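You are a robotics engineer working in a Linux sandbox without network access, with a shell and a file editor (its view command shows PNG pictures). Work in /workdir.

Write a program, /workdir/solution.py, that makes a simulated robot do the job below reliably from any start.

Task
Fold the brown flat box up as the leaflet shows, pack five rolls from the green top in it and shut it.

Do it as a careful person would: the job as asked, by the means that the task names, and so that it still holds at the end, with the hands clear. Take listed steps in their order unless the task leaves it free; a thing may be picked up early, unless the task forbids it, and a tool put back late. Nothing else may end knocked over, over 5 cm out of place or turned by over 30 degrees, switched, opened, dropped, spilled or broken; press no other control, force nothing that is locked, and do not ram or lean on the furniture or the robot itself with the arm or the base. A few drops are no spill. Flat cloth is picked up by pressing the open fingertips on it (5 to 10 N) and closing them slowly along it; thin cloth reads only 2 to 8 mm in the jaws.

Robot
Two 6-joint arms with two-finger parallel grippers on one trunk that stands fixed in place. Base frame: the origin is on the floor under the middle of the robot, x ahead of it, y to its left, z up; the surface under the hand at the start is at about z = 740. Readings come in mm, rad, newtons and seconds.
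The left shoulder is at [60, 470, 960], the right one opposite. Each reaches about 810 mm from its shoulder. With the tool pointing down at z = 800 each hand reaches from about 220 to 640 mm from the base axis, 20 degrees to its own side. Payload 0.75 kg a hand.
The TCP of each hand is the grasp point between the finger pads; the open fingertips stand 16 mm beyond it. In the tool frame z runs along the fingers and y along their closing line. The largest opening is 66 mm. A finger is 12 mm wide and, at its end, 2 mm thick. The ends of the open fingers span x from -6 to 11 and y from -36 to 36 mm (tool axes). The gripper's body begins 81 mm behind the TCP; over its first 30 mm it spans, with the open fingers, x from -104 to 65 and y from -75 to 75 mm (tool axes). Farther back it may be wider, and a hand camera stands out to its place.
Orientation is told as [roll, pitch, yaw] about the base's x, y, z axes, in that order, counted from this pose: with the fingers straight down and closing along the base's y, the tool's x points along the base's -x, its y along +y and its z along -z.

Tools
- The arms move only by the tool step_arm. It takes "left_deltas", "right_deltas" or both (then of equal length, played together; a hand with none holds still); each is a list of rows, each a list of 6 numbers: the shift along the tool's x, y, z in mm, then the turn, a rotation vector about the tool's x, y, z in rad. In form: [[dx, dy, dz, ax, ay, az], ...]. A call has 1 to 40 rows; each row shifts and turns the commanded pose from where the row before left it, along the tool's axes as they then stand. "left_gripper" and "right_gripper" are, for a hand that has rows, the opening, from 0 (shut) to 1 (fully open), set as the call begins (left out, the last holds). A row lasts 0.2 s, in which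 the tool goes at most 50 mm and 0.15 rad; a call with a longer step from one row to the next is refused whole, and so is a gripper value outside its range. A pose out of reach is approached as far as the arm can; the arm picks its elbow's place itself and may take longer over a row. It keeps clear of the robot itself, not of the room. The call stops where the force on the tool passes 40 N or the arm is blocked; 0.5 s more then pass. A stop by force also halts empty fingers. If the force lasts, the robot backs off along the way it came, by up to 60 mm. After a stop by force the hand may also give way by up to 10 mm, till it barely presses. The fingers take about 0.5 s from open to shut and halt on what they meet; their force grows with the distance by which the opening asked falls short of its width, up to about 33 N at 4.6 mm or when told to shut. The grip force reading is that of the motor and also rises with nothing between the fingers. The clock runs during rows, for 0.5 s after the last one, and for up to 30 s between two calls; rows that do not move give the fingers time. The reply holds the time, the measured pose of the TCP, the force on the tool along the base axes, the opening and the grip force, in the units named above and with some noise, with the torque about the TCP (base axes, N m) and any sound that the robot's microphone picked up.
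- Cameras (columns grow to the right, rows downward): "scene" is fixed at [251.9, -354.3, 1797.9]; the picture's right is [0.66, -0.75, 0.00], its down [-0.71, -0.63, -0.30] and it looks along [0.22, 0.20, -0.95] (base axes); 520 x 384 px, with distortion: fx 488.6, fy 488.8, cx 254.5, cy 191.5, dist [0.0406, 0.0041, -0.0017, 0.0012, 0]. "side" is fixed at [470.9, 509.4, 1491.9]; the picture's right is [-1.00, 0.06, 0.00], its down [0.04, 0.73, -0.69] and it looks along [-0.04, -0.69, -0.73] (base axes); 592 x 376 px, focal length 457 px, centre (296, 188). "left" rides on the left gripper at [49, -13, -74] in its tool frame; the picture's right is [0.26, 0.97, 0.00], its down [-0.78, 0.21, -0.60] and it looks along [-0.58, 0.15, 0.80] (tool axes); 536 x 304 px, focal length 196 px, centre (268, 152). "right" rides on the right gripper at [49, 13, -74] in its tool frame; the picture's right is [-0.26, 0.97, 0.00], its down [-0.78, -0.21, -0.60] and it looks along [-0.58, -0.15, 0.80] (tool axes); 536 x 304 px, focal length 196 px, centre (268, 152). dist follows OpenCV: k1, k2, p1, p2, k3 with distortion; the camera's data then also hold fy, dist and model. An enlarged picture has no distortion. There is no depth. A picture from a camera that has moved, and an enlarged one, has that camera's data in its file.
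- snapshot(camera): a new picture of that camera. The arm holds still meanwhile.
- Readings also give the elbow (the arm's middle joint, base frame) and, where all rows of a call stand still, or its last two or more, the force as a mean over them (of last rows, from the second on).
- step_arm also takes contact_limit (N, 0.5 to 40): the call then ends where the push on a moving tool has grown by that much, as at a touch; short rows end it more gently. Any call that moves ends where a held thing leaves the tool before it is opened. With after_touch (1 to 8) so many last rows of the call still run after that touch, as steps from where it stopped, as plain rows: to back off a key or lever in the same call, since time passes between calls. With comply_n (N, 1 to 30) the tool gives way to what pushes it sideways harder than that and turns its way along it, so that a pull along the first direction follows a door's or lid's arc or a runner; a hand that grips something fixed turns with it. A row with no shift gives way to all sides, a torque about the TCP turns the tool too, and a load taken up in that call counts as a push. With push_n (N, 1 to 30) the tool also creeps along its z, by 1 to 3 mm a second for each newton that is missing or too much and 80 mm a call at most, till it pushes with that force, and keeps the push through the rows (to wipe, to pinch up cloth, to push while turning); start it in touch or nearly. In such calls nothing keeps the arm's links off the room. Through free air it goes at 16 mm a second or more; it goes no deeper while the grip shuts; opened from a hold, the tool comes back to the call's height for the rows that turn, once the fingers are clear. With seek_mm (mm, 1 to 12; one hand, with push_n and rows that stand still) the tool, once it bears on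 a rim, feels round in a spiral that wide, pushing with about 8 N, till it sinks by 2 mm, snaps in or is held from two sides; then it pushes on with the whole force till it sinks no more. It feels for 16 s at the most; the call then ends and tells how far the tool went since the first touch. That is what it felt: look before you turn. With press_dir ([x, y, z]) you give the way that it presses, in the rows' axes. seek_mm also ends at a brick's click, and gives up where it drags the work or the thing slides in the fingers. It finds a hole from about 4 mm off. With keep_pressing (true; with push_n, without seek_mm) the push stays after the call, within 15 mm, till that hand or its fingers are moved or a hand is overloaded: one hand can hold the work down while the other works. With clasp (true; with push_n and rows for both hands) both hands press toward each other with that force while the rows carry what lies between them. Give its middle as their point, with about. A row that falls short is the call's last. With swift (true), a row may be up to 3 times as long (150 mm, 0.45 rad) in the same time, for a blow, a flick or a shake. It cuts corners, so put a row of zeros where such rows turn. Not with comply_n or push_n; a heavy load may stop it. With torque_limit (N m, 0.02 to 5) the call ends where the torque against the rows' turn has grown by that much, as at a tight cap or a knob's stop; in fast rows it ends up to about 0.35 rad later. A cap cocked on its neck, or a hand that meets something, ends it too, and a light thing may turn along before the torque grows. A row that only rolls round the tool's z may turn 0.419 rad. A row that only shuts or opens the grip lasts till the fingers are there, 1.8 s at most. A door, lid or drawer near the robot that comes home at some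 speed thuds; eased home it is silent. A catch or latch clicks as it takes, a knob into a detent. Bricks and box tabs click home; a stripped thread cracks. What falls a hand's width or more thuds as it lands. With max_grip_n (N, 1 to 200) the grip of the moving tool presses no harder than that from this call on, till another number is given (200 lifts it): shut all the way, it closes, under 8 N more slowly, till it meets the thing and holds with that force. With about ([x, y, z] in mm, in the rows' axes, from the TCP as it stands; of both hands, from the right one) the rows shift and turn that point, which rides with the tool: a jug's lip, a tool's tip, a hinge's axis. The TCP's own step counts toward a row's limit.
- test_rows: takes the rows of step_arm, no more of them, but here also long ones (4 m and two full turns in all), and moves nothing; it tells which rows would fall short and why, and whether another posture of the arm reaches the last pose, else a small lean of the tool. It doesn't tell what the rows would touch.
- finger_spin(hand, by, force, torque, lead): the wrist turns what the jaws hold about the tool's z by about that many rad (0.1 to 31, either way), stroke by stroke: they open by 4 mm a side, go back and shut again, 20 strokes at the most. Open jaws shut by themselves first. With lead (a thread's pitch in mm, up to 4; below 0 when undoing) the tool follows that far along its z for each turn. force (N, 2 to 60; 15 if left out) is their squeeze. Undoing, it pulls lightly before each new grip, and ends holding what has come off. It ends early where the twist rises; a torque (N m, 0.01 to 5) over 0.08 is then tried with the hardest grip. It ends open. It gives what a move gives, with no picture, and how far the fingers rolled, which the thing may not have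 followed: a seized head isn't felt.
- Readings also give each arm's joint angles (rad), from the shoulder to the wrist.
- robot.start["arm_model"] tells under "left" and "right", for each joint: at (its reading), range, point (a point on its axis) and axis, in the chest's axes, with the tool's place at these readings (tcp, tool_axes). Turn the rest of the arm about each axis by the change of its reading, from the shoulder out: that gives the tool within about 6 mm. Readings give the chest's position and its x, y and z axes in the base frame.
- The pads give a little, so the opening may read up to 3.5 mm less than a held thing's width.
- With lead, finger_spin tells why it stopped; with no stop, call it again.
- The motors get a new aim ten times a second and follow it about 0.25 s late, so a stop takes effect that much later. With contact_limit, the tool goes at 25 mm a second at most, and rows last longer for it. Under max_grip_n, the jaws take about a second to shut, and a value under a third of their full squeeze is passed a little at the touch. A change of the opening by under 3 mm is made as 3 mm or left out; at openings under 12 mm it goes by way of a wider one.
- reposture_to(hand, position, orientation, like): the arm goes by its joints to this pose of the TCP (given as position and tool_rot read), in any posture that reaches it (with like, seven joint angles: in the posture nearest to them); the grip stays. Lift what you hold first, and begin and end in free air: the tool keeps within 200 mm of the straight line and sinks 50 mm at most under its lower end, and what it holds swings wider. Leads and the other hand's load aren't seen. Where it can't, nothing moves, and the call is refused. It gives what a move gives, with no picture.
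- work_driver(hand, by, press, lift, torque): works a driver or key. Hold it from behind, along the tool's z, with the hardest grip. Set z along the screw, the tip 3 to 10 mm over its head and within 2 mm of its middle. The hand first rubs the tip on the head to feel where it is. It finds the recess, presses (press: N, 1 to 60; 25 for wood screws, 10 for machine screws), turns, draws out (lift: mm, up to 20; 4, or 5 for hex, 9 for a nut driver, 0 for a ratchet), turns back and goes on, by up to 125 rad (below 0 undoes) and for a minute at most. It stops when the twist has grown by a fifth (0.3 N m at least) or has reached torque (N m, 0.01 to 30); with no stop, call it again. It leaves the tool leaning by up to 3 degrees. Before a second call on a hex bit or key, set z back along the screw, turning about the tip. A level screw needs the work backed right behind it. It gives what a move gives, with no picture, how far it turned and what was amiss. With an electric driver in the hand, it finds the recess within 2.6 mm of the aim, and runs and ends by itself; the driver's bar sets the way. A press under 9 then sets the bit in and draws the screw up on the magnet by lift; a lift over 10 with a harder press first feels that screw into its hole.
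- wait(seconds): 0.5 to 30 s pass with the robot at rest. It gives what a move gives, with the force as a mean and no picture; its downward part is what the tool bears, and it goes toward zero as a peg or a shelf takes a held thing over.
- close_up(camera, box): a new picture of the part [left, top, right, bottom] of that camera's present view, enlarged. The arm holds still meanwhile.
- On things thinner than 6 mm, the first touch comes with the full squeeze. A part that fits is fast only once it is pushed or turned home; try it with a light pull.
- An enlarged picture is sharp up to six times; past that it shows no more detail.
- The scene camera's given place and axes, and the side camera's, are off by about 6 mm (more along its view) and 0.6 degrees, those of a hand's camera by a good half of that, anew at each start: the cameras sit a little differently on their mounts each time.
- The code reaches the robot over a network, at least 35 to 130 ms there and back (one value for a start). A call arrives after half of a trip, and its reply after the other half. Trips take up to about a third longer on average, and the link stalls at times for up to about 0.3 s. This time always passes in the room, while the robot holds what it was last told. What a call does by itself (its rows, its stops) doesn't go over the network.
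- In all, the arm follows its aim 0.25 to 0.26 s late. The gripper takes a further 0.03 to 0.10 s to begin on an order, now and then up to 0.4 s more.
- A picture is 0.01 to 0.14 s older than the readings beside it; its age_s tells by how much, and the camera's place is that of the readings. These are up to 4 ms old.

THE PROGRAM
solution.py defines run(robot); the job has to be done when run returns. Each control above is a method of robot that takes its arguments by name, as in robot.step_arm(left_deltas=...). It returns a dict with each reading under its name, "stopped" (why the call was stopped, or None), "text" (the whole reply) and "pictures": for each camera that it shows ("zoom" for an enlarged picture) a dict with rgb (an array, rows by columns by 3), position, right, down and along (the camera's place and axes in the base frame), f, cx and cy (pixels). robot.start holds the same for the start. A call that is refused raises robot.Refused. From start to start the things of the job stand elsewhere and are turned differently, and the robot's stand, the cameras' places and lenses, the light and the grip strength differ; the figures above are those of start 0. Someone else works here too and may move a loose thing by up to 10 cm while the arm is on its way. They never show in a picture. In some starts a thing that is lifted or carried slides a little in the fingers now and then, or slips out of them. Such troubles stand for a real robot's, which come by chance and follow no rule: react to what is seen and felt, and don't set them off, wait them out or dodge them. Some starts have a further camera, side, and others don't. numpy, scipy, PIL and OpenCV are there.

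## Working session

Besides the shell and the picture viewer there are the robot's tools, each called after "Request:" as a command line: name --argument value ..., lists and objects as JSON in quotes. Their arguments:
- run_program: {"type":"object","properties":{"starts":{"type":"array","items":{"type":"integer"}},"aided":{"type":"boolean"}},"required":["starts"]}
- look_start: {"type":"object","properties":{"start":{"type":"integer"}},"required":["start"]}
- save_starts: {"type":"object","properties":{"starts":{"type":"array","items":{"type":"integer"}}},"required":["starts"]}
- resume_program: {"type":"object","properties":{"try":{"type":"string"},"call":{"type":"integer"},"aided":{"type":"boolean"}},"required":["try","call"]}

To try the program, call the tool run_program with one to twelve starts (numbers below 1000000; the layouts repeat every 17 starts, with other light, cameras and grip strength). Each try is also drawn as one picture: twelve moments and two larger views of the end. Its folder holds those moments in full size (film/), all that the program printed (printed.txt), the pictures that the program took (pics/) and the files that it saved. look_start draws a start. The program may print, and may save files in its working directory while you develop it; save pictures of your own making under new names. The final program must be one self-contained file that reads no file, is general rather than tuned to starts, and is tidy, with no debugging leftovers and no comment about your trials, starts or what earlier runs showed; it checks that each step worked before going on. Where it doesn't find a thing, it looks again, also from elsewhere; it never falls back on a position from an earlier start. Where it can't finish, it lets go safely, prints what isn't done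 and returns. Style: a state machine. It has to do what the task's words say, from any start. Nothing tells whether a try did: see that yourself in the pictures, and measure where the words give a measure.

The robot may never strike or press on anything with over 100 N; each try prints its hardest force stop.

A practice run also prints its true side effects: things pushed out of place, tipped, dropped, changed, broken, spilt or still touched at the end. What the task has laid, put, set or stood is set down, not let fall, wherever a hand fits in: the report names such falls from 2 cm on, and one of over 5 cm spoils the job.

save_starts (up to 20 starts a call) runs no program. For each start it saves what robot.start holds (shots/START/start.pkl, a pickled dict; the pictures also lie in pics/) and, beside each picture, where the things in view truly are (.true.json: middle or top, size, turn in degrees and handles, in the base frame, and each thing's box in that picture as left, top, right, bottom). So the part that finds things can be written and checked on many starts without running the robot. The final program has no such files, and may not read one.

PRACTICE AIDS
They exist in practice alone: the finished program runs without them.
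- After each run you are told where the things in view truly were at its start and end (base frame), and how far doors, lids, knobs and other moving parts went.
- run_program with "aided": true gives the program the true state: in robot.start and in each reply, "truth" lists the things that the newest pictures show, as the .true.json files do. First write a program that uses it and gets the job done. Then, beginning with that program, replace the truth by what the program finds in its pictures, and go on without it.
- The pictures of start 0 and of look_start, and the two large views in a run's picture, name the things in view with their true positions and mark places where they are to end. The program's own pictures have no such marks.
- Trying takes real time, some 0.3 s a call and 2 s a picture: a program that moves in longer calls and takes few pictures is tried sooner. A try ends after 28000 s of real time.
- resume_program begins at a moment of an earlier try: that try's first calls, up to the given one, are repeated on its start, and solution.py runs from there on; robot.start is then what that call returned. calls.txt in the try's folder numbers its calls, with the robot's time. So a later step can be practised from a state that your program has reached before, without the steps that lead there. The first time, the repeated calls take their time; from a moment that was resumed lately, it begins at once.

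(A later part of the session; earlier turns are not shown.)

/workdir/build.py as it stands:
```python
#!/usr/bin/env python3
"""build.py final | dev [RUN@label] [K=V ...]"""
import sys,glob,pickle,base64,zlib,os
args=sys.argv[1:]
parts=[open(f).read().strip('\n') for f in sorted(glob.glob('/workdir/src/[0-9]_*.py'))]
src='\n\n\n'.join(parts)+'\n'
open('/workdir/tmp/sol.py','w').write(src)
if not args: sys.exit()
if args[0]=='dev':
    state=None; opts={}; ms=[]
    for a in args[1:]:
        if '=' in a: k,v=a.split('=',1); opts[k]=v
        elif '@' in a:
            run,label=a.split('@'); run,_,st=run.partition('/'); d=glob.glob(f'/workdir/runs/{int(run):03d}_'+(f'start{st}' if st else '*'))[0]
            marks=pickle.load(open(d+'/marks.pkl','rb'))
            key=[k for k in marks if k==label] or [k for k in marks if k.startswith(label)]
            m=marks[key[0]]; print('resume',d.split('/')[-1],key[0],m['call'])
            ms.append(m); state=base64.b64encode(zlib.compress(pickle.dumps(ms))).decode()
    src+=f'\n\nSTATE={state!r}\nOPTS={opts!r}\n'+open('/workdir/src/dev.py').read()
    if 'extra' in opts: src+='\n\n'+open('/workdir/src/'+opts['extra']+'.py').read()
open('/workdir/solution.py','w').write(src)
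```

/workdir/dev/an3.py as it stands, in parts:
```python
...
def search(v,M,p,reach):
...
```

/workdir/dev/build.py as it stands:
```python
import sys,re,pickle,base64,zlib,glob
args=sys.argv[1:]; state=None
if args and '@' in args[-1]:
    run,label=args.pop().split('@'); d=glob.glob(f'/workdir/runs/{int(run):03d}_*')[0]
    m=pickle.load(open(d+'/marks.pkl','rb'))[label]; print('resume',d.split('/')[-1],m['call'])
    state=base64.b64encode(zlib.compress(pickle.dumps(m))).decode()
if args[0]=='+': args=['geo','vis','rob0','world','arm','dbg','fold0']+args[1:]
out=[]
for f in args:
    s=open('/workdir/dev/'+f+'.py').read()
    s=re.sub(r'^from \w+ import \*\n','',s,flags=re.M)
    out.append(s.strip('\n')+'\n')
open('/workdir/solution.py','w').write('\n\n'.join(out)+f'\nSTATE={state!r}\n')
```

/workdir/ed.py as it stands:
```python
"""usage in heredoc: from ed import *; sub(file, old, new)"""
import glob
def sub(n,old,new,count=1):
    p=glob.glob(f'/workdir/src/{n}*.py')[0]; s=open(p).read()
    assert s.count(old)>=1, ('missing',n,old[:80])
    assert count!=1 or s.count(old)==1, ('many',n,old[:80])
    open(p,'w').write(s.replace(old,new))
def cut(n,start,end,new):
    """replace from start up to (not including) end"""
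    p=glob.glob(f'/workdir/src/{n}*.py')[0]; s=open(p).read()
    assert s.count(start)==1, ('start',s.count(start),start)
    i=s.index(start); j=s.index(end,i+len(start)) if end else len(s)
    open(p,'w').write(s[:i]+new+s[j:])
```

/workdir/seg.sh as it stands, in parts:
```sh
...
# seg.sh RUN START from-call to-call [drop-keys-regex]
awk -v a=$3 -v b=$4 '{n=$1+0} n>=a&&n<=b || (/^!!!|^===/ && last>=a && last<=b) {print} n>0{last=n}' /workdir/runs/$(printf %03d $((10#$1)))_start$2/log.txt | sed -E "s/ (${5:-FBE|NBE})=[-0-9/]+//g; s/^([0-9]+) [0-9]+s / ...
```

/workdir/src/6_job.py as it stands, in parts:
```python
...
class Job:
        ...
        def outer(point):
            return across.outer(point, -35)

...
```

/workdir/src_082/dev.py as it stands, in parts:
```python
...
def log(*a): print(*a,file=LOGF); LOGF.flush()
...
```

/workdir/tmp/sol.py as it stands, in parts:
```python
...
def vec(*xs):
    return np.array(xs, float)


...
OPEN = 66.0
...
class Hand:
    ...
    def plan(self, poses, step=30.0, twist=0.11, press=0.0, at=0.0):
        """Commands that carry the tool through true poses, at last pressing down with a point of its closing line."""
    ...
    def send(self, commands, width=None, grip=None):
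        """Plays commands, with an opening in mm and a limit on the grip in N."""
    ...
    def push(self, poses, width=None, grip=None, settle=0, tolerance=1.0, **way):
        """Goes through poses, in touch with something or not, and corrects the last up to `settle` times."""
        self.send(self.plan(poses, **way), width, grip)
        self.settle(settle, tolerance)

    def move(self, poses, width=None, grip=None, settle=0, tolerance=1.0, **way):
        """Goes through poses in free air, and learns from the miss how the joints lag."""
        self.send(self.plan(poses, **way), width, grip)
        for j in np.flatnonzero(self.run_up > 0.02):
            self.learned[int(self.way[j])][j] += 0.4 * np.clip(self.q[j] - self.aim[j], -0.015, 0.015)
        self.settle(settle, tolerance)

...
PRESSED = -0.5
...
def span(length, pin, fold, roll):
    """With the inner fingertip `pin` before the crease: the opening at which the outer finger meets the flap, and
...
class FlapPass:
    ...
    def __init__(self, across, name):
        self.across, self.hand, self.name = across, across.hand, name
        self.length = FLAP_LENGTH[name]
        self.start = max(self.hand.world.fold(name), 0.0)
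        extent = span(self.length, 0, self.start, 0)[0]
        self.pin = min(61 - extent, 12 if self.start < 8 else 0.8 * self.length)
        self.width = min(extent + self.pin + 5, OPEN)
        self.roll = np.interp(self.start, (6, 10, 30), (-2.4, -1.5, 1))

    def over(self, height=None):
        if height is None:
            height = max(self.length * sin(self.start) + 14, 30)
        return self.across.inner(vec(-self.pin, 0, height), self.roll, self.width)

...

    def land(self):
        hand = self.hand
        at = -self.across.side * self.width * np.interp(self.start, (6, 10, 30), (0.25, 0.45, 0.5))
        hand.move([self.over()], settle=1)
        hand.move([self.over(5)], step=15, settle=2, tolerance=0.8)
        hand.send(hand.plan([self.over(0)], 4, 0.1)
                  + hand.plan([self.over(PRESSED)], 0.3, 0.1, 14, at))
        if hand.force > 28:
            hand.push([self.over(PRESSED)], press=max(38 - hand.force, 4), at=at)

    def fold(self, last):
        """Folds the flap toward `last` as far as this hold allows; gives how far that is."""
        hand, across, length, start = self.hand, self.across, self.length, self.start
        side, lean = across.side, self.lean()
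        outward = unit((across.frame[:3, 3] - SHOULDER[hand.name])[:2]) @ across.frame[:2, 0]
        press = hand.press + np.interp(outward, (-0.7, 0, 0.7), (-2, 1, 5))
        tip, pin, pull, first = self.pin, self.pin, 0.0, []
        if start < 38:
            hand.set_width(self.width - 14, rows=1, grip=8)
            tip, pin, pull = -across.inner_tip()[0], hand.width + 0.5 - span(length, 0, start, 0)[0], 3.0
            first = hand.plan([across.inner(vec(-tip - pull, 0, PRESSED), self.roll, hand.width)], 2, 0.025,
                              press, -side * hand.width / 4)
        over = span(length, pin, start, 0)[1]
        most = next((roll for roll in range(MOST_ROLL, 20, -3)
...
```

```bash
cd /workdir; for d in 083_start16 084_start13; do echo "## $d"; sed -E 's/ (FBE|NBE)=[-0-9/]+//g; s/^([0-9]+) [0-9]+s ([a-z_]+):[0-9]+ /\1 \2 /; s/\[stopped: stopped in/[/' runs/$d/log.txt | sed -n '8,45p' | cut -c1-165; done
```

```text
## 083_start16
403 hold_side R3 tip -104,-23,32 miss 1,2,2 w2 g33 F-8,-7,3 | front=43 inner=23 NFE=88 NS=92 rim=7 box 397 -86 -1 
404 hold_side R3 tip -103,-24,31 miss 1,1,1 w2 g32 F-4,-3,11 | front=43 inner=23 NFE=88 NS=92 rim=7 box 397 -86 -1 
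405 roll_lip_over L2 tip -34,210,21 miss 1,3,1 w4 g0 F-5,6,6 | FFE=89 front=43 inner=23 NFE=88 NS=92 rim=7 box 397 -86 -1 
406 roll_lip_over L1 tip -33,209,18 miss 2,1,-2 w4 g0 F-6,6,7 | FFE=89 front=43 inner=23 NFE=88 NS=92 rim=7 box 397 -86 -1 
407 roll_lip_over L13 tip -32,145,42 miss 3,2,-0 w4 g0 F3,-0,-6 | FFE=89 front=43 inner=23 NFE=88 NS=92 rim=7 box 398 -86 -1 
408 fold_to L19 tip -33,87,66 miss 2,4,-4 w4 g0 F-7,11,3 | FFE=89 front=86 inner=23 NFE=90 NS=92 rim=7 box 398 -86 -1 
409 fold_to L1 tip -34,84,69 miss 1,2,-2 w4 g0 F3,-2,-6 | FFE=89 front=88 inner=23 NFE=90 NS=92 rim=7 box 398 -86 -1 
410 fold_to L6 tip -33,90,55 miss 2,3,2 w50 g0 F-7,12,13 | FFE=104 FS=69 front=91 inner=44 NFE=90 NS=92 rim=21 box 398 -87 -1 
411 fold_to L1 tip -32,89,54 miss 3,2,2 w49 g0 F-1,8,12 | FFE=105 FS=69 front=91 inner=44 NFE=90 NS=92 rim=23 box 398 -87 -1 
412 fold_to L3 tip -32,88,53 miss 3,4,8 w50 g0 F-11,19,24 | FFE=109 FS=71 front=91 inner=44 NFE=90 NS=92 rim=29 box 398 -87 -1 
413 fold_to L1 tip -29,84,52 miss 6,0,7 w49 g0 F-8,20,23 | FFE=111 FS=72 front=91 inner=40 NFE=90 NS=92 rim=34 box 400 -90 -2 
414 fold_to L4 tip -25,81,52 miss 10,10,6 w48 g0 F-8,25,20 | FFE=112 FS=72 front=91 inner=38 NFE=90 NS=92 rim=38 box 402 -94 -4 
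415 fold_to L1 tip -25,75,53 miss 10,4,6 w49 g0 F-3,21,19 | FFE=113 FS=73 front=91 inner=37 NFE=90 NS=92 rim=40 box 402 -95 -4 
416 let_side_go R1 tip -100,-27,30 miss 5,-2,0 w2 g33 F9,3,-2 | FFE=116 FS=74 front=92 inner=38 NFE=124 NS=91 rim=40 box 402 -96 -4 
417 let_side_go R1 tip -100,-28,30 miss 5,-3,-0 w30 g0 F-2,-2,0 | FFE=116 FS=74 front=91 inner=39 NFE=115 NS=91 rim=40 box 394 -103 -4 
418 let_side_go R2 tip -107,-26,79 miss -1,-1,-1 w30 g0 F0,1,-7 | FFE=116 FS=75 front=91 inner=40 NFE=115 NS=91 rim=40 box 394 -103 -4 
419 hold_side R10 tip 114,-25,74 miss -1,-0,-1 w48 g0 F-15,-9,0 | FFE=117 FS=75 front=91 inner=40 NFE=115 NS=91 rim=41 box 393 -103 -4 
420 hold_side R3 tip 115,-25,28 miss -1,-0,-2 w48 g0 F4,2,4 | FFE=117 FS=75 front=91 inner=40 NFE=114 NS=91 rim=41 box 393 -103 -4 
421 hold_side R1 tip 119,-25,30 miss 3,-0,-0 w48 g0 F-3,-2,-6 | FFE=117 FS=76 front=91 inner=40 NFE=114 NS=91 rim=41 box 393 -103 -4 
422 hold_side R3 tip 107,-26,32 miss 2,-1,2 w2 g32 F17,8,-0 | FFE=97 FS=92 front=91 inner=43 NFE=99 NS=80 rim=41 box 396 -107 -2 
423 let_side_go R1 tip 107,-24,32 miss 2,1,2 w2 g33 F-15,-10,4 | FFE=98 FS=92 front=91 inner=44 NFE=99 NS=81 rim=41 box 396 -107 -2 
424 let_side_go R1 tip 107,-24,32 miss 2,1,2 w30 g0 F-5,-2,0 | FFE=98 FS=92 front=91 inner=44 NFE=100 NS=81 rim=42 box 396 -107 -2 
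425 let_side_go R3 tip 107,-25,82 miss 1,0,2 w30 g0 F-3,-2,-7 | FFE=98 FS=91 front=91 inner=44 NFE=100 NS=81 rim=42 box 396 -107 -2 
426 SEE right roll_lip_over:1494 ok clash 0.01 0.1s box 400 -103 -0.8 err [4.  3.9 1.2] rim=62/42 inner=20/44 FS=88/91 FFE=90/98 NS=86/81 NFE=90/100
427 push_lip_down L6 tip -33,66,50 miss 2,1,3 w40 g0 F-7,14,14 | FFE=101 FS=82 front=92 inner=46 NFE=102 NS=82 rim=46 box 402 -115 -2 
428 push_lip_down L3 tip -31,62,51 miss 4,-2,15 w40 g0 F-9,18,22 | FFE=101 FS=82 front=92 inner=47 NFE=102 NS=82 rim=45 box 404 -119 -2 
429 push_lip_down L3 tip -30,58,54 miss 5,-7,25 w36 g0 F-9,19,25 | FFE=101 FS=83 front=92 inner=50 NFE=102 NS=83 rim=45 box 405 -122 -2 
430 push_lip_down L3 tip -30,57,56 miss 5,-10,35 w32 g0 F-10,21,29 | FFE=101 FS=83 front=92 inner=53 NFE=101 NS=83 rim=45 box 405 -122 -2 
   stop; stopped in row 3 (left hand): the force on the tool passed its limit at 40 N (the readings are from after the stop); the commanded pose is now the measured 
431 push_lip_down L3 tip -30,54,57 miss 5,-15,40 w28 g0 F5,-16,5 | FFE=100 FS=84 front=91 inner=54 NFE=101 NS=84 rim=45 box 405 -122 -2 [ row 3 (left hand): the forc
!!! SETBACK lock stopped in row 3 (left hand): the force on the tool passed its limit at 40 N (the readings are from after the stop); the commanded pose is now the m
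SHOT end FFE=100 FS=84 front=91 inner=54 NFE=101 NS=84 rim=45 box 405 -122 -2 [[330.0, 211.0, 750.0, 0.0], [394.0, 211.0, 750.0, 0.0], [457.0, 209.0, 750.0, 0.0], [5
END real 26 offsets [-1.8  0.  -0.2  3.5  1.4  4.5] [ 0.7 -0.2  0.3 -0.4 -2.6  0.1]
## 084_start13
398 hold_side R3 tip -106,-25,30 miss -2,0,0 w2 g21 F-8,-6,5 | front=42 inner=14 NFE=88 NS=92 rim=14 box 402 -83 -1 
399 hold_side R3 tip -105,-25,30 miss -1,-0,1 w2 g21 F-5,-2,16 | front=42 inner=14 NFE=88 NS=92 rim=14 box 403 -83 -1 
400 roll_lip_over L2 tip -34,208,22 miss 1,1,2 w4 g0 F-5,5,6 | FFE=91 front=42 inner=14 NFE=88 NS=92 rim=14 box 403 -83 -1 
401 roll_lip_over L1 tip -33,208,19 miss 2,1,-1 w4 g0 F-6,6,5 | FFE=91 front=42 inner=14 NFE=88 NS=92 rim=14 box 403 -83 -1 
402 roll_lip_over L13 tip -33,146,40 miss 2,2,-2 w4 g0 F1,1,-7 | FFE=91 front=42 inner=14 NFE=88 NS=92 rim=14 box 403 -83 -1 
403 fold_to L19 tip -32,87,68 miss 3,3,-3 w3 g0 F-6,10,5 | FFE=91 front=85 inner=14 NFE=90 NS=92 rim=15 box 403 -83 -1 
404 fold_to L1 tip -33,85,70 miss 2,1,-1 w3 g0 F9,-6,-6 | FFE=91 front=86 inner=14 NFE=90 NS=92 rim=15 box 403 -83 -1 
405 fold_to L6 tip -32,89,55 miss 3,2,2 w50 g1 F-8,10,12 | FFE=108 FS=64 front=90 inner=27 NFE=90 NS=92 rim=34 box 403 -83 -1 
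406 fold_to L1 tip -32,88,54 miss 3,1,2 w49 g0 F-5,10,11 | FFE=110 FS=65 front=91 inner=27 NFE=90 NS=92 rim=36 box 403 -83 -1 
407 fold_to L3 tip -31,87,51 miss 4,3,6 w51 g2 F-8,13,19 | FFE=120 FS=69 front=91 inner=28 NFE=90 NS=92 rim=47 box 403 -83 -1 
408 fold_to L1 tip -32,85,50 miss 3,1,5 w49 g0 F-3,12,18 | FFE=123 FS=71 front=91 inner=25 NFE=90 NS=92 rim=52 box 403 -84 -1 
409 fold_to L4 tip -26,80,50 miss 9,8,3 w48 g0 F-10,22,18 | FFE=126 FS=72 front=91 inner=23 NFE=90 NS=92 rim=56 box 406 -89 -3 
410 fold_to L1 tip -26,76,50 miss 9,5,3 w48 g0 F-3,19,15 | FFE=126 FS=73 front=91 inner=23 NFE=90 NS=92 rim=56 box 407 -89 -4 
411 let_side_go R1 tip -102,-27,30 miss 3,-2,0 w2 g21 F7,2,-3 | FFE=127 FS=73 front=91 inner=23 NFE=108 NS=92 rim=57 box 407 -90 -4 
412 let_side_go R1 tip -105,-25,30 miss 0,-0,0 w30 g0 F6,6,-8 | FFE=126 FS=73 front=91 inner=23 NFE=107 NS=92 rim=56 box 397 -98 -3 
413 let_side_go R2 tip -107,-25,78 miss -0,-0,-2 w30 g0 F2,2,-8 | FFE=126 FS=74 front=91 inner=23 NFE=107 NS=92 rim=56 box 397 -98 -3 
414 hold_side R10 tip 112,-28,70 miss -4,-3,-5 w48 g0 F-14,-7,1 | FFE=126 FS=74 front=91 inner=23 NFE=107 NS=91 rim=56 box 397 -99 -3 
415 hold_side R3 tip 117,-26,28 miss 1,-1,-2 w48 g0 F2,1,3 | FFE=126 FS=74 front=91 inner=23 NFE=107 NS=91 rim=56 box 397 -99 -3 
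416 hold_side R1 tip 116,-25,30 miss 0,-0,0 w48 g0 F16,9,-6 | FFE=127 FS=74 front=91 inner=23 NFE=107 NS=91 rim=56 box 397 -99 -3 
417 hold_side R3 tip 106,-24,32 miss 1,1,2 w2 g21 F16,9,-1 | FFE=92 FS=92 front=89 inner=24 NFE=98 NS=82 rim=56 box 401 -101 -1 
418 let_side_go R1 tip 105,-25,32 miss -0,0,2 w2 g21 F-14,-8,5 | FFE=92 FS=91 front=90 inner=25 NFE=98 NS=82 rim=56 box 400 -102 -2 
419 let_side_go R1 tip 105,-25,30 miss -0,0,-0 w30 g0 F-13,-7,3 | FFE=92 FS=86 front=90 inner=25 NFE=99 NS=82 rim=56 box 400 -102 -2 
420 let_side_go R3 tip 106,-28,83 miss -0,-3,3 w30 g0 F0,1,-7 | FFE=92 FS=86 front=90 inner=25 NFE=99 NS=82 rim=56 box 400 -102 -2 
421 SEE right roll_lip_over:1494 FAIL clash 0.05 0.1s box 396 -86 -0.9 err [-3.8 15.8  1.1] rim=62/56 inner=20/25 NS=89/82 NFE=90/99
421 SEE right roll_lip_over:1494 FAIL clash 0.05 0.1s box 396 -86 -0.9 err [-3.8 15.8  1.1] rim=62/56 inner=20/25 NS=89/82 NFE=90/99
!!! SETBACK lock the box does not look as expected observe:1243 <- roll_lip_over:1494 <- lock:1722
SHOT end FFE=92 FS=86 front=90 inner=25 NFE=99 NS=82 rim=56 box 400 -102 -2 [[288.0, 211.0, 750.0, 0.0], [355.0, 207.0, 750.0, 0.0], [421.0, 208.0, 750.0, 0.0], [585
END real 22 offsets [ 1.4  0.6 -1.1 -2.9  2.3 -2.2] [ 1.1 -0.   0.5 -3.6  0.5  2.2]
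```

```bash
cd /workdir; cp src_082/6_job.py src/6_job.py; python3 - <<'E'
from ed import *
sub(5,'''        hand.move([self.over(5)], step=15, settle=2, tolerance=0.8)
        hand.send(''','''        if self.pin < 7:
            self.hook_edge()
        else:
            hand.move([self.over(5)], step=15, settle=2, tolerance=0.8)
        hand.send(''')
sub(5,'''    def land(self):
''','''    def hook_edge(self):
        """Where the jaws barely span the flap: draws the outer finger against its edge before the inner one lands."""
        hand, across = self.hand, self.across
        hand.move([across.outer(vec(self.extent + 7, 0, 4), -6)], step=15, settle=1)
        hand.send([command for beyond, step in ((7, 3), (-5, 2)) for command in hand.plan(
            [across.outer(vec(self.extent + beyond, 0, -2), -6)], step, 0.1, 3, across.side * OPEN / 2)])
        self.pin = OPEN + 4 - self.extent

    def land(self):
''')
sub(5,'''        extent = span(self.length, 0, self.start, 0)[0]
        self.pin = min(61 - extent, 12 if self.start < 8 else 0.8 * self.length)
        self.width = min(extent + self.pin + 5, OPEN)''','''        self.extent = span(self.length, 0, self.start, 0)[0]
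        self.pin = min(61 - self.extent, 12 if self.start < 8 else 0.8 * self.length)
        self.width = min(self.extent + self.pin + 5, OPEN)''')
E
./build.py dev 082/16@lip 082/13@lip 082/11@lip setbacks=0 stop=back_ears
```

```text
resume 082_start16 lip.265 265
resume 082_start13 lip.253 253
resume 082_start11 lip.263 263
```

Request:
resume_program --try "082_start16" --call 265 --aided true

```text
start 16: the program ran to its end; ended at 507 s after 73 calls; force stops 0; side effects: none; picture: runs/085_start16/film.png
truly, at the start (base frame, mm): brown flat box middle [516.0, -298.0, 741.0], turned 171.0 degrees; roll middle [463.0, 67.0, 750.0], turned 26.0 degrees; brown flat box inside top [516.0, -299.0, 743.0], turned 171.0 degrees; roll middle [454.0, -17.0, 750.0], turned 19.0 degrees; roll middle [366.0, -48.0, 750.0], turned -107.0 degrees; roll middle [370.0, 103.0, 750.0], turned -11.0 degrees; roll middle [561.0, 12.0, 750.0], turned 140.0 degrees; brown flat box right side middle [385.0, -277.0, 741.0], turned to 0.0 degrees (shut 90.0, open 0.0); brown flat box right front ear middle [402.0, -171.0, 741.0], turned to -0.0 degrees (shut 90.0, open 0.0); brown flat box right back ear middle [368.0, -383.0, 741.0], turned to 0.0 degrees (shut 90.0, open 0.0); brown flat box front wall middle [533.0, -191.0, 741.0], turned to -0.0 degrees (shut 90.0, open 0.0); brown flat box wall top middle [538.0, -161.0, 741.0], turned to -0.0 degrees (shut 90.0, open 0.0); brown flat box inner wall middle [543.0, -132.0, 741.0], turned to -0.0 degrees (shut 90.0, open 0.0); brown flat box back wall middle [499.0, -405.0, 741.0], turned to -0.0 degrees (shut 90.0, open 0.0); brown flat box right lid wing middle [362.0, -490.0, 741.0], turned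 to 0.0 degrees (shut 90.0, open 0.0); brown flat box left side middle [648.0, -319.0, 741.0], turned to 0.0 degrees (shut 90.0, open 0.0)
truly, at the end (base frame, mm): brown flat box middle [395.0, -304.0, 742.0], turned 179.0 degrees; roll middle [330.0, 211.0, 750.0], turned -5.0 degrees; brown flat box inside top [395.0, -306.0, 743.0], turned 179.0 degrees; roll middle [394.0, 211.0, 750.0], turned 33.0 degrees; roll middle [457.0, 209.0, 750.0], turned 139.0 degrees; roll middle [526.0, 206.0, 750.0], turned 40.0 degrees; roll middle [593.0, 207.0, 750.0], turned -75.0 degrees; brown flat box right front ear middle [281.0, -195.0, 767.0], turned to 0.4 degrees (shut 90.0, open 0.0); brown flat box wall top middle [396.0, -166.0, 742.0], turned to 0.8 degrees (shut 90.0, open 0.0); brown flat box front wall middle [396.0, -196.0, 742.0], turned to -0.0 degrees (shut 90.0, open 0.0); brown flat box inner wall middle [396.0, -136.0, 742.0], turned to -0.5 degrees (shut 90.0, open 0.0); brown flat box right side middle [280.0, -303.0, 767.0], turned to 72.1 degrees (shut 90.0, open 0.0); brown flat box left front ear middle [510.0, -197.0, 767.0], turned to -0.3 degrees (shut 90.0, open 0.0); brown flat box left side middle [509.0, -305.0, 767.0], turned to 72.4 degrees (shut 90.0, open 0.0); brown flat box right back ear middle [279.0, -410.0, 767.0], turned to 0.4 degrees (shut 90.0, open 0.0); brown flat box back wall middle [394.0, -412.0, 741.0], turned to 0.0 degrees (shut 90.0, open 0.0)
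truly, parts that move: brown flat box right side turns from 90 (shut) to 0 (open) degrees: 0 at the start, 0 to 141.1 on the way, 72.1 at the end; brown flat box right front ear turns from 90 (shut) to 0 (open) degrees: -0 at the start, -13.5 to 0.5 on the way, 0.4 at the end; brown flat box right back ear turns from 90 (shut) to 0 (open) degrees: 0 at the start, -13.5 to 0.5 on the way, 0.4 at the end; brown flat box front wall turns from 90 (shut) to 0 (open) degrees: -0 at the start, -0.1 to 0.4 on the way, -0 at the end; brown flat box wall top turns from 90 (shut) to 0 (open) degrees: -0 at the start, -0.1 to 10.4 on the way, 0.8 at the end; brown flat box inner wall turns from 90 (shut) to 0 (open) degrees: -0 at the start, -0.5 to 10.2 on the way, -0.5 at the end; brown flat box back wall turns from 90 (shut) to 0 (open) degrees: -0 at the start, -0 to 2 on the way, 0 at the end; brown flat box right lid wing turns from 90 (shut) to 0 (open) degrees: 0 at the start, 0 to 0 on the way, 0 at the end
```

```bash
cd /workdir; cat > v.sh <<'E'
#!/bin/bash
# v.sh [grep] [drop-keys] [cols] [run] : compact view of the newest run's logs
n=$(ls /workdir/runs | sort | tail -1 | cut -d_ -f1)
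for d in /workdir/runs/${RUN:-$n}_start${S:-*}; do echo "## $(basename $d)"; grep -E "${1:-.}" $d/log.txt | sed -E "s/ (${2:-FBE|NBE})=[-0-9/]+//g; s/^([0-9]+) [0-9]+s /\1 /; s/:[0-9]{3,4}\b//g; s/\[stopped: stopped in row ([0-9]+) \([a-z]+ hand\): the (held|force)[^]]*\]/[\2 \1]/; s/ clash [0-9.]+ [0-9.]+s//" | grep -v "^   stop;" | cut -c1-${3:-150}; done
E
chmod +x v.sh; ./v.sh . "NS|FS|FFE|NFE|FBE|NBE"
```

```text
## 085_start16
start keys ['stopped', 'text', 't', 'left_position', 'left_tool_rot']
=== MARK lip.265 real 0
266 fold_flap R20 tip -81,122,113 miss -1,-0,1 w66 g0 F-8,-11,-1 | box 394 -261 0 
267 SEE right fold_flap ok box 396 -261 0.8 err [2.5 0.2 0.8] rim=1/-0
268 fold_flap R6 tip -1,162,30 miss -1,-2,-0 w66 g0 F-0,1,5 | box 394 -261 0 
269 SEE right fold_flap ok box 397 -260 0.9 err [3.4 1.  0.9] 
270 land R1 tip -1,162,29 miss -1,-2,-1 w66 g0 F-10,-12,1 | box 394 -261 0 
271 land R1 tip 0,164,30 miss 0,-0,0 w66 g0 F-2,-1,-3 | box 394 -261 0 
272 hook_edge R2 tip -0,166,9 miss -0,-1,-0 w66 g0 F-11,-14,3 | box 394 -261 0 
273 hook_edge R8 tip 0,159,3 miss 0,5,1 w66 g1 F10,15,-1 | box 394 -262 0 
274 land R3 tip 0,158,2 miss 0,3,3 w66 g0 F3,4,17 | box 394 -263 0 
275 fold R1 tip 0,158,2 miss 0,3,3 w65 g9 F4,5,18 | rim=1 box 394 -263 0 
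276 fold R11 tip -0,154,11 miss -0,2,2 w64 g9 F9,15,16 | inner=10 rim=10 box 395 -264 1 
277 fold R9 tip -2,145,17 miss -2,-2,-0 w56 g0 F7,13,16 | box 396 -267 2 
278 fold R6 tip -3,137,23 miss -3,-3,-1 w54 g0 F5,12,26 | rim=1 box 397 -269 2 
279 fold R1 tip -1,136,24 miss -1,-3,0 w58 g0 F3,2,7 | rim=1 box 393 -271 0 
280 fold R3 tip 3,145,21 miss 3,-1,4 w64 g0 F-7,-5,1 | rim=1 box 393 -270 0 
281 fold R3 tip 3,148,11 miss 3,-2,2 w64 g0 F-10,-10,11 | rim=1 box 393 -270 0 
282 fold R5 tip -1,149,79 miss -1,-1,-1 w64 g0 F-3,-2,-7 | rim=1 box 392 -270 0 
283 fold_flap R8 tip -80,121,110 miss 0,-1,-1 w64 g0 F8,9,-5 | rim=1 box 392 -270 0 
284 SEE right fold_flap ok box 396 -270 0.2 err [3.9 0.4 0.2] rim=3/1
285 fold_flap R6 tip 2,163,30 miss 2,-0,0 w64 g0 F1,0,4 | rim=1 box 392 -270 0 
286 SEE right fold_flap ok box 396 -269 0.3 err [4.3 1.  0.3] 
287 land R1 tip 2,163,29 miss 2,-1,-1 w64 g0 F-11,-13,2 | rim=1 box 392 -270 0 
288 land R1 tip -0,164,31 miss -0,1,1 w64 g0 F3,3,-5 | rim=1 box 392 -270 0 
289 hook_edge R2 tip -0,164,7 miss -0,-2,-1 w64 g0 F-10,-13,2 | rim=1 box 392 -270 0 
290 hook_edge R1 tip 0,166,8 miss 0,-0,-1 w64 g0 F-3,-4,-5 | rim=1 box 392 -270 0 
291 hook_edge R8 tip -0,157,4 miss -0,3,1 w65 g1 F10,14,-2 | box 392 -273 0 
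292 land R3 tip 0,157,2 miss 0,2,2 w65 g2 F8,8,15 | box 392 -273 0 
293 fold R1 tip 0,157,2 miss 0,2,2 w64 g7 F5,5,14 | box 392 -273 0 
294 fold R11 tip -0,154,11 miss -0,3,2 w63 g8 F8,13,14 | inner=10 rim=10 box 393 -274 0 
295 fold R9 tip -2,144,17 miss -2,-2,-0 w55 g0 F8,13,15 | box 396 -277 1 
296 fold R6 tip -3,137,23 miss -3,-3,-1 w54 g0 F5,12,27 | rim=1 box 396 -280 2 
297 fold R1 tip -1,136,24 miss -1,-2,1 w56 g0 F2,2,8 | rim=1 box 394 -281 1 
298 fold R4 tip 1,144,19 miss 1,-1,3 w63 g0 F-6,-5,2 | rim=1 box 393 -281 0 
299 fold R3 tip 2,147,11 miss 2,-2,3 w64 g0 F-9,-9,9 | rim=1 box 393 -282 0 
300 fold R5 tip -1,150,77 miss -1,1,-2 w63 g0 F-4,-2,-7 | rim=1 box 393 -281 0 
301 fold_flap R8 tip -79,122,110 miss 1,-0,-1 w63 g0 F9,10,-4 | rim=1 box 393 -281 0 
302 SEE right fold_flap ok box 397 -280 0.3 err [4.3 0.9 0.3] rim=4/1
303 fold_flap R6 tip -1,162,28 miss -1,-2,-2 w63 g0 F-3,-3,2 | rim=1 box 393 -281 0 
304 SEE right fold_flap ok box 398 -280 0.4 err [4.8 1.3 0.4] rim=4/1
305 land R1 tip 1,163,28 miss 1,-1,-2 w63 g0 F-10,-10,2 | rim=1 box 393 -281 0 
306 land R1 tip 1,162,29 miss 1,-1,-1 w63 g0 F2,2,-5 | rim=1 box 393 -281 0 
307 hook_edge R2 tip 0,165,8 miss 0,-1,-1 w63 g0 F-11,-12,2 | rim=1 box 393 -281 0 
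308 hook_edge R8 tip -0,156,3 miss -0,2,0 w66 g0 F10,14,-4 | box 393 -284 0 
309 land R3 tip 0,156,2 miss 0,1,2 w66 g0 F5,4,16 | box 393 -285 0 
310 fold R1 tip 0,156,2 miss 0,1,2 w65 g7 F-2,-3,13 | box 393 -284 0 
311 fold R12 tip -1,152,11 miss -1,2,2 w64 g8 F10,14,14 | inner=10 rim=10 box 395 -286 1 
312 fold R9 tip -2,143,17 miss -2,-2,0 w55 g0 F5,11,14 | box 396 -288 1 
313 fold R6 tip -3,136,23 miss -3,-2,-0 w54 g0 F5,12,26 | rim=1 box 396 -290 1 
314 fold R1 tip -1,136,24 miss -1,-1,0 w57 g0 F3,1,10 | rim=1 box 394 -290 0 
315 fold R4 tip 1,144,20 miss 1,0,3 w64 g0 F-5,-3,2 | rim=1 box 393 -291 0 
316 fold R3 tip 3,147,10 miss 3,-2,2 w64 g0 F-9,-9,9 | rim=1 box 393 -291 0 
317 fold R5 tip 0,148,79 miss 0,-1,-0 w64 g0 F-3,-2,-8 | rim=1 box 393 -291 0 
318 fold_flap R8 tip -79,123,112 miss 1,0,0 w64 g0 F9,9,-3 | rim=1 box 393 -291 0 
319 SEE right fold_flap ok box 398 -290 0.2 err [4.8 0.6 0.2] rim=6/1 inner=-4/-0
320 fold_flap R6 tip 2,164,30 miss 2,1,-0 w64 g0 F2,3,4 | rim=1 box 393 -291 0 
321 SEE right fold_flap ok box 398 -290 0.1 err [4.8 0.9 0.1] rim=5/1 inner=-4/-0
322 land R1 tip 1,163,28 miss 1,-0,-2 w64 g0 F-11,-11,1 | rim=1 box 393 -291 0 
323 land R1 tip 0,163,28 miss 0,-0,-2 w64 g0 F9,8,-5 | rim=1 box 393 -291 0 
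324 hook_edge R2 tip 1,166,10 miss 1,0,1 w64 g0 F-11,-12,2 | rim=1 box 393 -291 0 
325 hook_edge R1 tip 1,167,10 miss 1,1,1 w64 g0 F-5,-6,3 | rim=1 box 393 -291 0 
326 hook_edge R8 tip -1,156,3 miss -1,2,0 w65 g1 F9,13,-2 | box 393 -296 0 
327 land R3 tip -1,156,2 miss -1,1,2 w65 g0 F7,6,16 | box 393 -296 0 
328 fold R1 tip -1,156,2 miss -1,1,2 w64 g7 F6,5,15 | rim=1 box 393 -296 0 
329 fold R11 tip -2,151,11 miss -2,1,2 w63 g8 F9,14,15 | inner=10 rim=10 box 395 -298 1 
330 fold R9 tip -4,143,17 miss -4,-2,-0 w54 g0 F7,13,15 | box 396 -300 1 
331 fold R6 tip -4,135,22 miss -4,-3,-0 w53 g0 F5,12,27 | rim=1 box 396 -303 1 
332 fold R1 tip -3,134,24 miss -3,-3,1 w56 g0 F4,2,6 | rim=1 box 394 -304 0 
333 fold R4 tip 1,143,19 miss 1,-0,3 w63 g0 F-4,-3,0 | rim=1 box 395 -304 0 
334 fold R4 tip 2,147,10 miss 2,-0,3 w63 g0 F-10,-9,8 | rim=1 box 395 -304 -1 
335 fold R5 tip 1,150,78 miss 1,2,-1 w63 g0 F-2,-2,-6 | rim=1 box 395 -304 -1 
336 fold_flap R8 tip -80,122,110 miss 0,-0,-1 w66 g0 F9,9,-3 | rim=1 box 395 -304 -1 
337 SEE right fold_flap ok box 399 -303 0.4 err [4.5 0.8 1.4] rim=20/1 inner=-5/-0
=== MARK back_ears.337 real 60
SHOT end rim=1 box 395 -304 -1 [[330.0, 211.0, 750.0, 0.0], [394.0, 211.0, 750.0, 0.0], [457.0, 209.0, 750.0, 0.0], [526.0, 206.0, 750.0, 0.0], [593.0
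END real 61 offsets [-1.9  0.1 -0.3  3.7  1.4  4.3] [ 0.6 -0.2  0.3 -0.3 -2.6  0.1]
```

```bash
cd /workdir; python3 - <<'E'
from ed import *
sub(5,'''        if hand.force > 28:
            hand.push([self.over(PRESSED)], press=max(38 - hand.force, 4), at=at)
''','''        if not 21 < hand.force < 28:
            hand.push([self.over(PRESSED)], press=np.clip(39 - hand.force, 4, 24), at=at)
''')
sub(5,"press = hand.press + np.interp(outward","press = min(hand.press, 14) + np.interp(outward")
E
./build.py dev 082/16@lip 082/13@lip 082/11@lip setbacks=0 stop=back_ears
```

```text
resume 082_start16 lip.265 265
resume 082_start13 lip.253 253
resume 082_start11 lip.263 263
```

Request:
resume_program --try "082_start16" --call 265 --aided true

```text
start 16: the program ran to its end; ended at 391 s after 3 calls; force stops 0; side effects: none; picture: runs/086_start16/film.png
truly, at the start (base frame, mm): brown flat box middle [516.0, -298.0, 741.0], turned 171.0 degrees; roll middle [463.0, 67.0, 750.0], turned 26.0 degrees; brown flat box inside top [516.0, -299.0, 743.0], turned 171.0 degrees; roll middle [454.0, -17.0, 750.0], turned 19.0 degrees; roll middle [366.0, -48.0, 750.0], turned -107.0 degrees; roll middle [370.0, 103.0, 750.0], turned -11.0 degrees; roll middle [561.0, 12.0, 750.0], turned 140.0 degrees; brown flat box right side middle [385.0, -277.0, 741.0], turned to 0.0 degrees (shut 90.0, open 0.0); brown flat box right front ear middle [402.0, -171.0, 741.0], turned to -0.0 degrees (shut 90.0, open 0.0); brown flat box right back ear middle [368.0, -383.0, 741.0], turned to 0.0 degrees (shut 90.0, open 0.0); brown flat box front wall middle [533.0, -191.0, 741.0], turned to -0.0 degrees (shut 90.0, open 0.0); brown flat box wall top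 middle [538.0, -161.0, 741.0], turned to -0.0 degrees (shut 90.0, open 0.0); brown flat box inner wall middle [543.0, -132.0, 741.0], turned to -0.0 degrees (shut 90.0, open 0.0); brown flat box back wall middle [499.0, -405.0, 741.0], turned to -0.0 degrees (shut 90.0, open 0.0); brown flat box right lid wing middle [362.0, -490.0, 741.0], turned to 0.0 degrees (shut 90.0, open 0.0); brown flat box left side middle [648.0, -319.0, 741.0], turned to 0.0 degrees (shut 90.0, open 0.0)
truly, at the end (base frame, mm): brown flat box middle [394.0, -261.0, 741.0], turned -180.0 degrees; roll middle [330.0, 211.0, 750.0], turned -5.0 degrees; brown flat box inside top [394.0, -263.0, 743.0], turned -180.0 degrees; roll middle [394.0, 211.0, 750.0], turned 33.0 degrees; roll middle [457.0, 209.0, 750.0], turned 139.0 degrees; roll middle [526.0, 206.0, 750.0], turned 40.0 degrees; roll middle [593.0, 207.0, 750.0], turned -75.0 degrees; brown flat box right front ear middle [279.0, -155.0, 767.0], turned to 0.5 degrees (shut 90.0, open 0.0); brown flat box wall top middle [393.0, -123.0, 742.0], turned to -0.1 degrees (shut 90.0, open 0.0); brown flat box front wall middle [393.0, -153.0, 742.0], turned to 0.1 degrees (shut 90.0, open 0.0); brown flat box inner wall middle [392.0, -94.0, 742.0], turned to -0.1 degrees (shut 90.0, open 0.0); brown flat box right side middle [279.0, -262.0, 767.0], turned to 72.2 degrees (shut 90.0, open 0.0); brown flat box left front ear middle [507.0, -153.0, 767.0], turned to -0.3 degrees (shut 90.0, open 0.0); brown flat box left side middle [508.0, -261.0, 767.0], turned to 72.6 degrees (shut 90.0, open 0.0); brown flat box right back ear middle [280.0, -370.0, 767.0], turned to 0.5 degrees (shut 90.0, open 0.0); brown flat box back wall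 middle [394.0, -370.0, 741.0], turned to 0.0 degrees (shut 90.0, open 0.0)
truly, parts that move: brown flat box right side turns from 90 (shut) to 0 (open) degrees: 0 at the start, 0 to 72.2 on the way, 72.2 at the end; brown flat box right front ear turns from 90 (shut) to 0 (open) degrees: -0 at the start, -0 to 0.5 on the way, 0.5 at the end; brown flat box right back ear turns from 90 (shut) to 0 (open) degrees: 0 at the start, 0 to 0.5 on the way, 0.5 at the end; brown flat box front wall turns from 90 (shut) to 0 (open) degrees: -0 at the start, -0 to 0.1 on the way, 0.1 at the end; brown flat box wall top turns from 90 (shut) to 0 (open) degrees: -0 at the start, -0.1 to -0 on the way, -0.1 at the end; brown flat box inner wall turns from 90 (shut) to 0 (open) degrees: -0 at the start, -0.1 to -0 on the way, -0.1 at the end; brown flat box back wall turns from 90 (shut) to 0 (open) degrees: -0 at the start, -0 to -0 on the way, 0 at the end; brown flat box right lid wing turns from 90 (shut) to 0 (open) degrees: 0 at the start, 0 to 0 on the way, 0 at the end
```

```bash
cd /workdir; ./v.sh "hook_edge.* R8|land.* R[1-9] .* tip .*,[0-3] |fold:|SEE|SETB" "NS|FS|FFE|NFE|FBE|NBE" | head -50
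```

```text
## 086_start16
267 SEE right fold_flap ok box 396 -262 1.2 err [ 2.2 -0.8  1.2] rim=26/-0
```

```bash
cd /workdir; python3 - <<'E'
import glob,re,collections
res=collections.defaultdict(list)
for d in sorted(glob.glob('runs/07[0-9]_*')+glob.glob('runs/08*')):
    st=None; prev=''
    for l in open(d+'/log.txt'):
        if 'MARK' in l: st=l.split()[2].split('.')[0]
        if ' SEE ' in l and 'fold_flap' in l and re.search(r'fold_flap:\d+ R([89]|\d\d) ',prev):
            keys={'near_side':['NS'],'far_side':['FS'],'lip':['rim'],'lid_flaps':['NW','FW','tuck']}.get(st,[])
            m=re.findall(r'\b(\w+)=(-?\d+)/(-?\d+)',l); m={k:(int(a),int(b)) for k,a,b in m}
            for k in keys:
                if k in m:
                    a,b=m[k]
                    if k=='rim' and 'inner' in m: a+=m['inner'][0]; b+=m['inner'][1]
                    res[k].append((a,b,d[5:8]+'/'+d[14:]+':'+l.split()[0]))
        prev=l
for k,v in res.items():
    print(k,len(v),[f'{a}/{b}@{w}' for a,b,w in v if abs(a-b)>5])
    if k in('NW','FW','tuck'): print('   truths',sorted(b for a,b,w in v if b>3))
E
```

```text
NS 109 ['90/81@072/3:164', '93/81@082/5:191']
FS 108 ['78/70@070/5:250', '35/29@070/7:319', '91/85@072/1:304', '91/85@072/7:339', '31/24@082/12:220', '9/16@082/7:220', '33/27@082/9:206', '78/39@082/9:229']
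rim 73 ['7/0@070/15:310', '7/0@070/15:319', '6/0@070/15:328', '7/0@070/3:315', '20/13@072/11:362', '32/24@072/11:403', '15/1@085/16:337', '26/0@086/16:267']
NW 27 ['91/83@070/0:462', '94/85@082/3:482', '92/82@082/7:521']
   truths [4, 26, 27, 28, 28, 29, 30, 30, 30, 69, 82, 83, 83, 85, 85, 87, 91, 94]
FW 36 []
   truths [6, 8, 10, 10, 11, 12, 13, 24, 28, 29, 29, 30, 31, 31, 34, 34, 43, 44, 44, 52, 55, 82, 84, 85, 87, 88, 89, 93, 95]
tuck 23 ['50/44@082/3:607', '64/30@082/5:651', '99/65@082/9:695']
   truths [4, 6, 16, 27, 27, 27, 29, 29, 30, 44, 65, 66, 67, 68, 69, 71]
```

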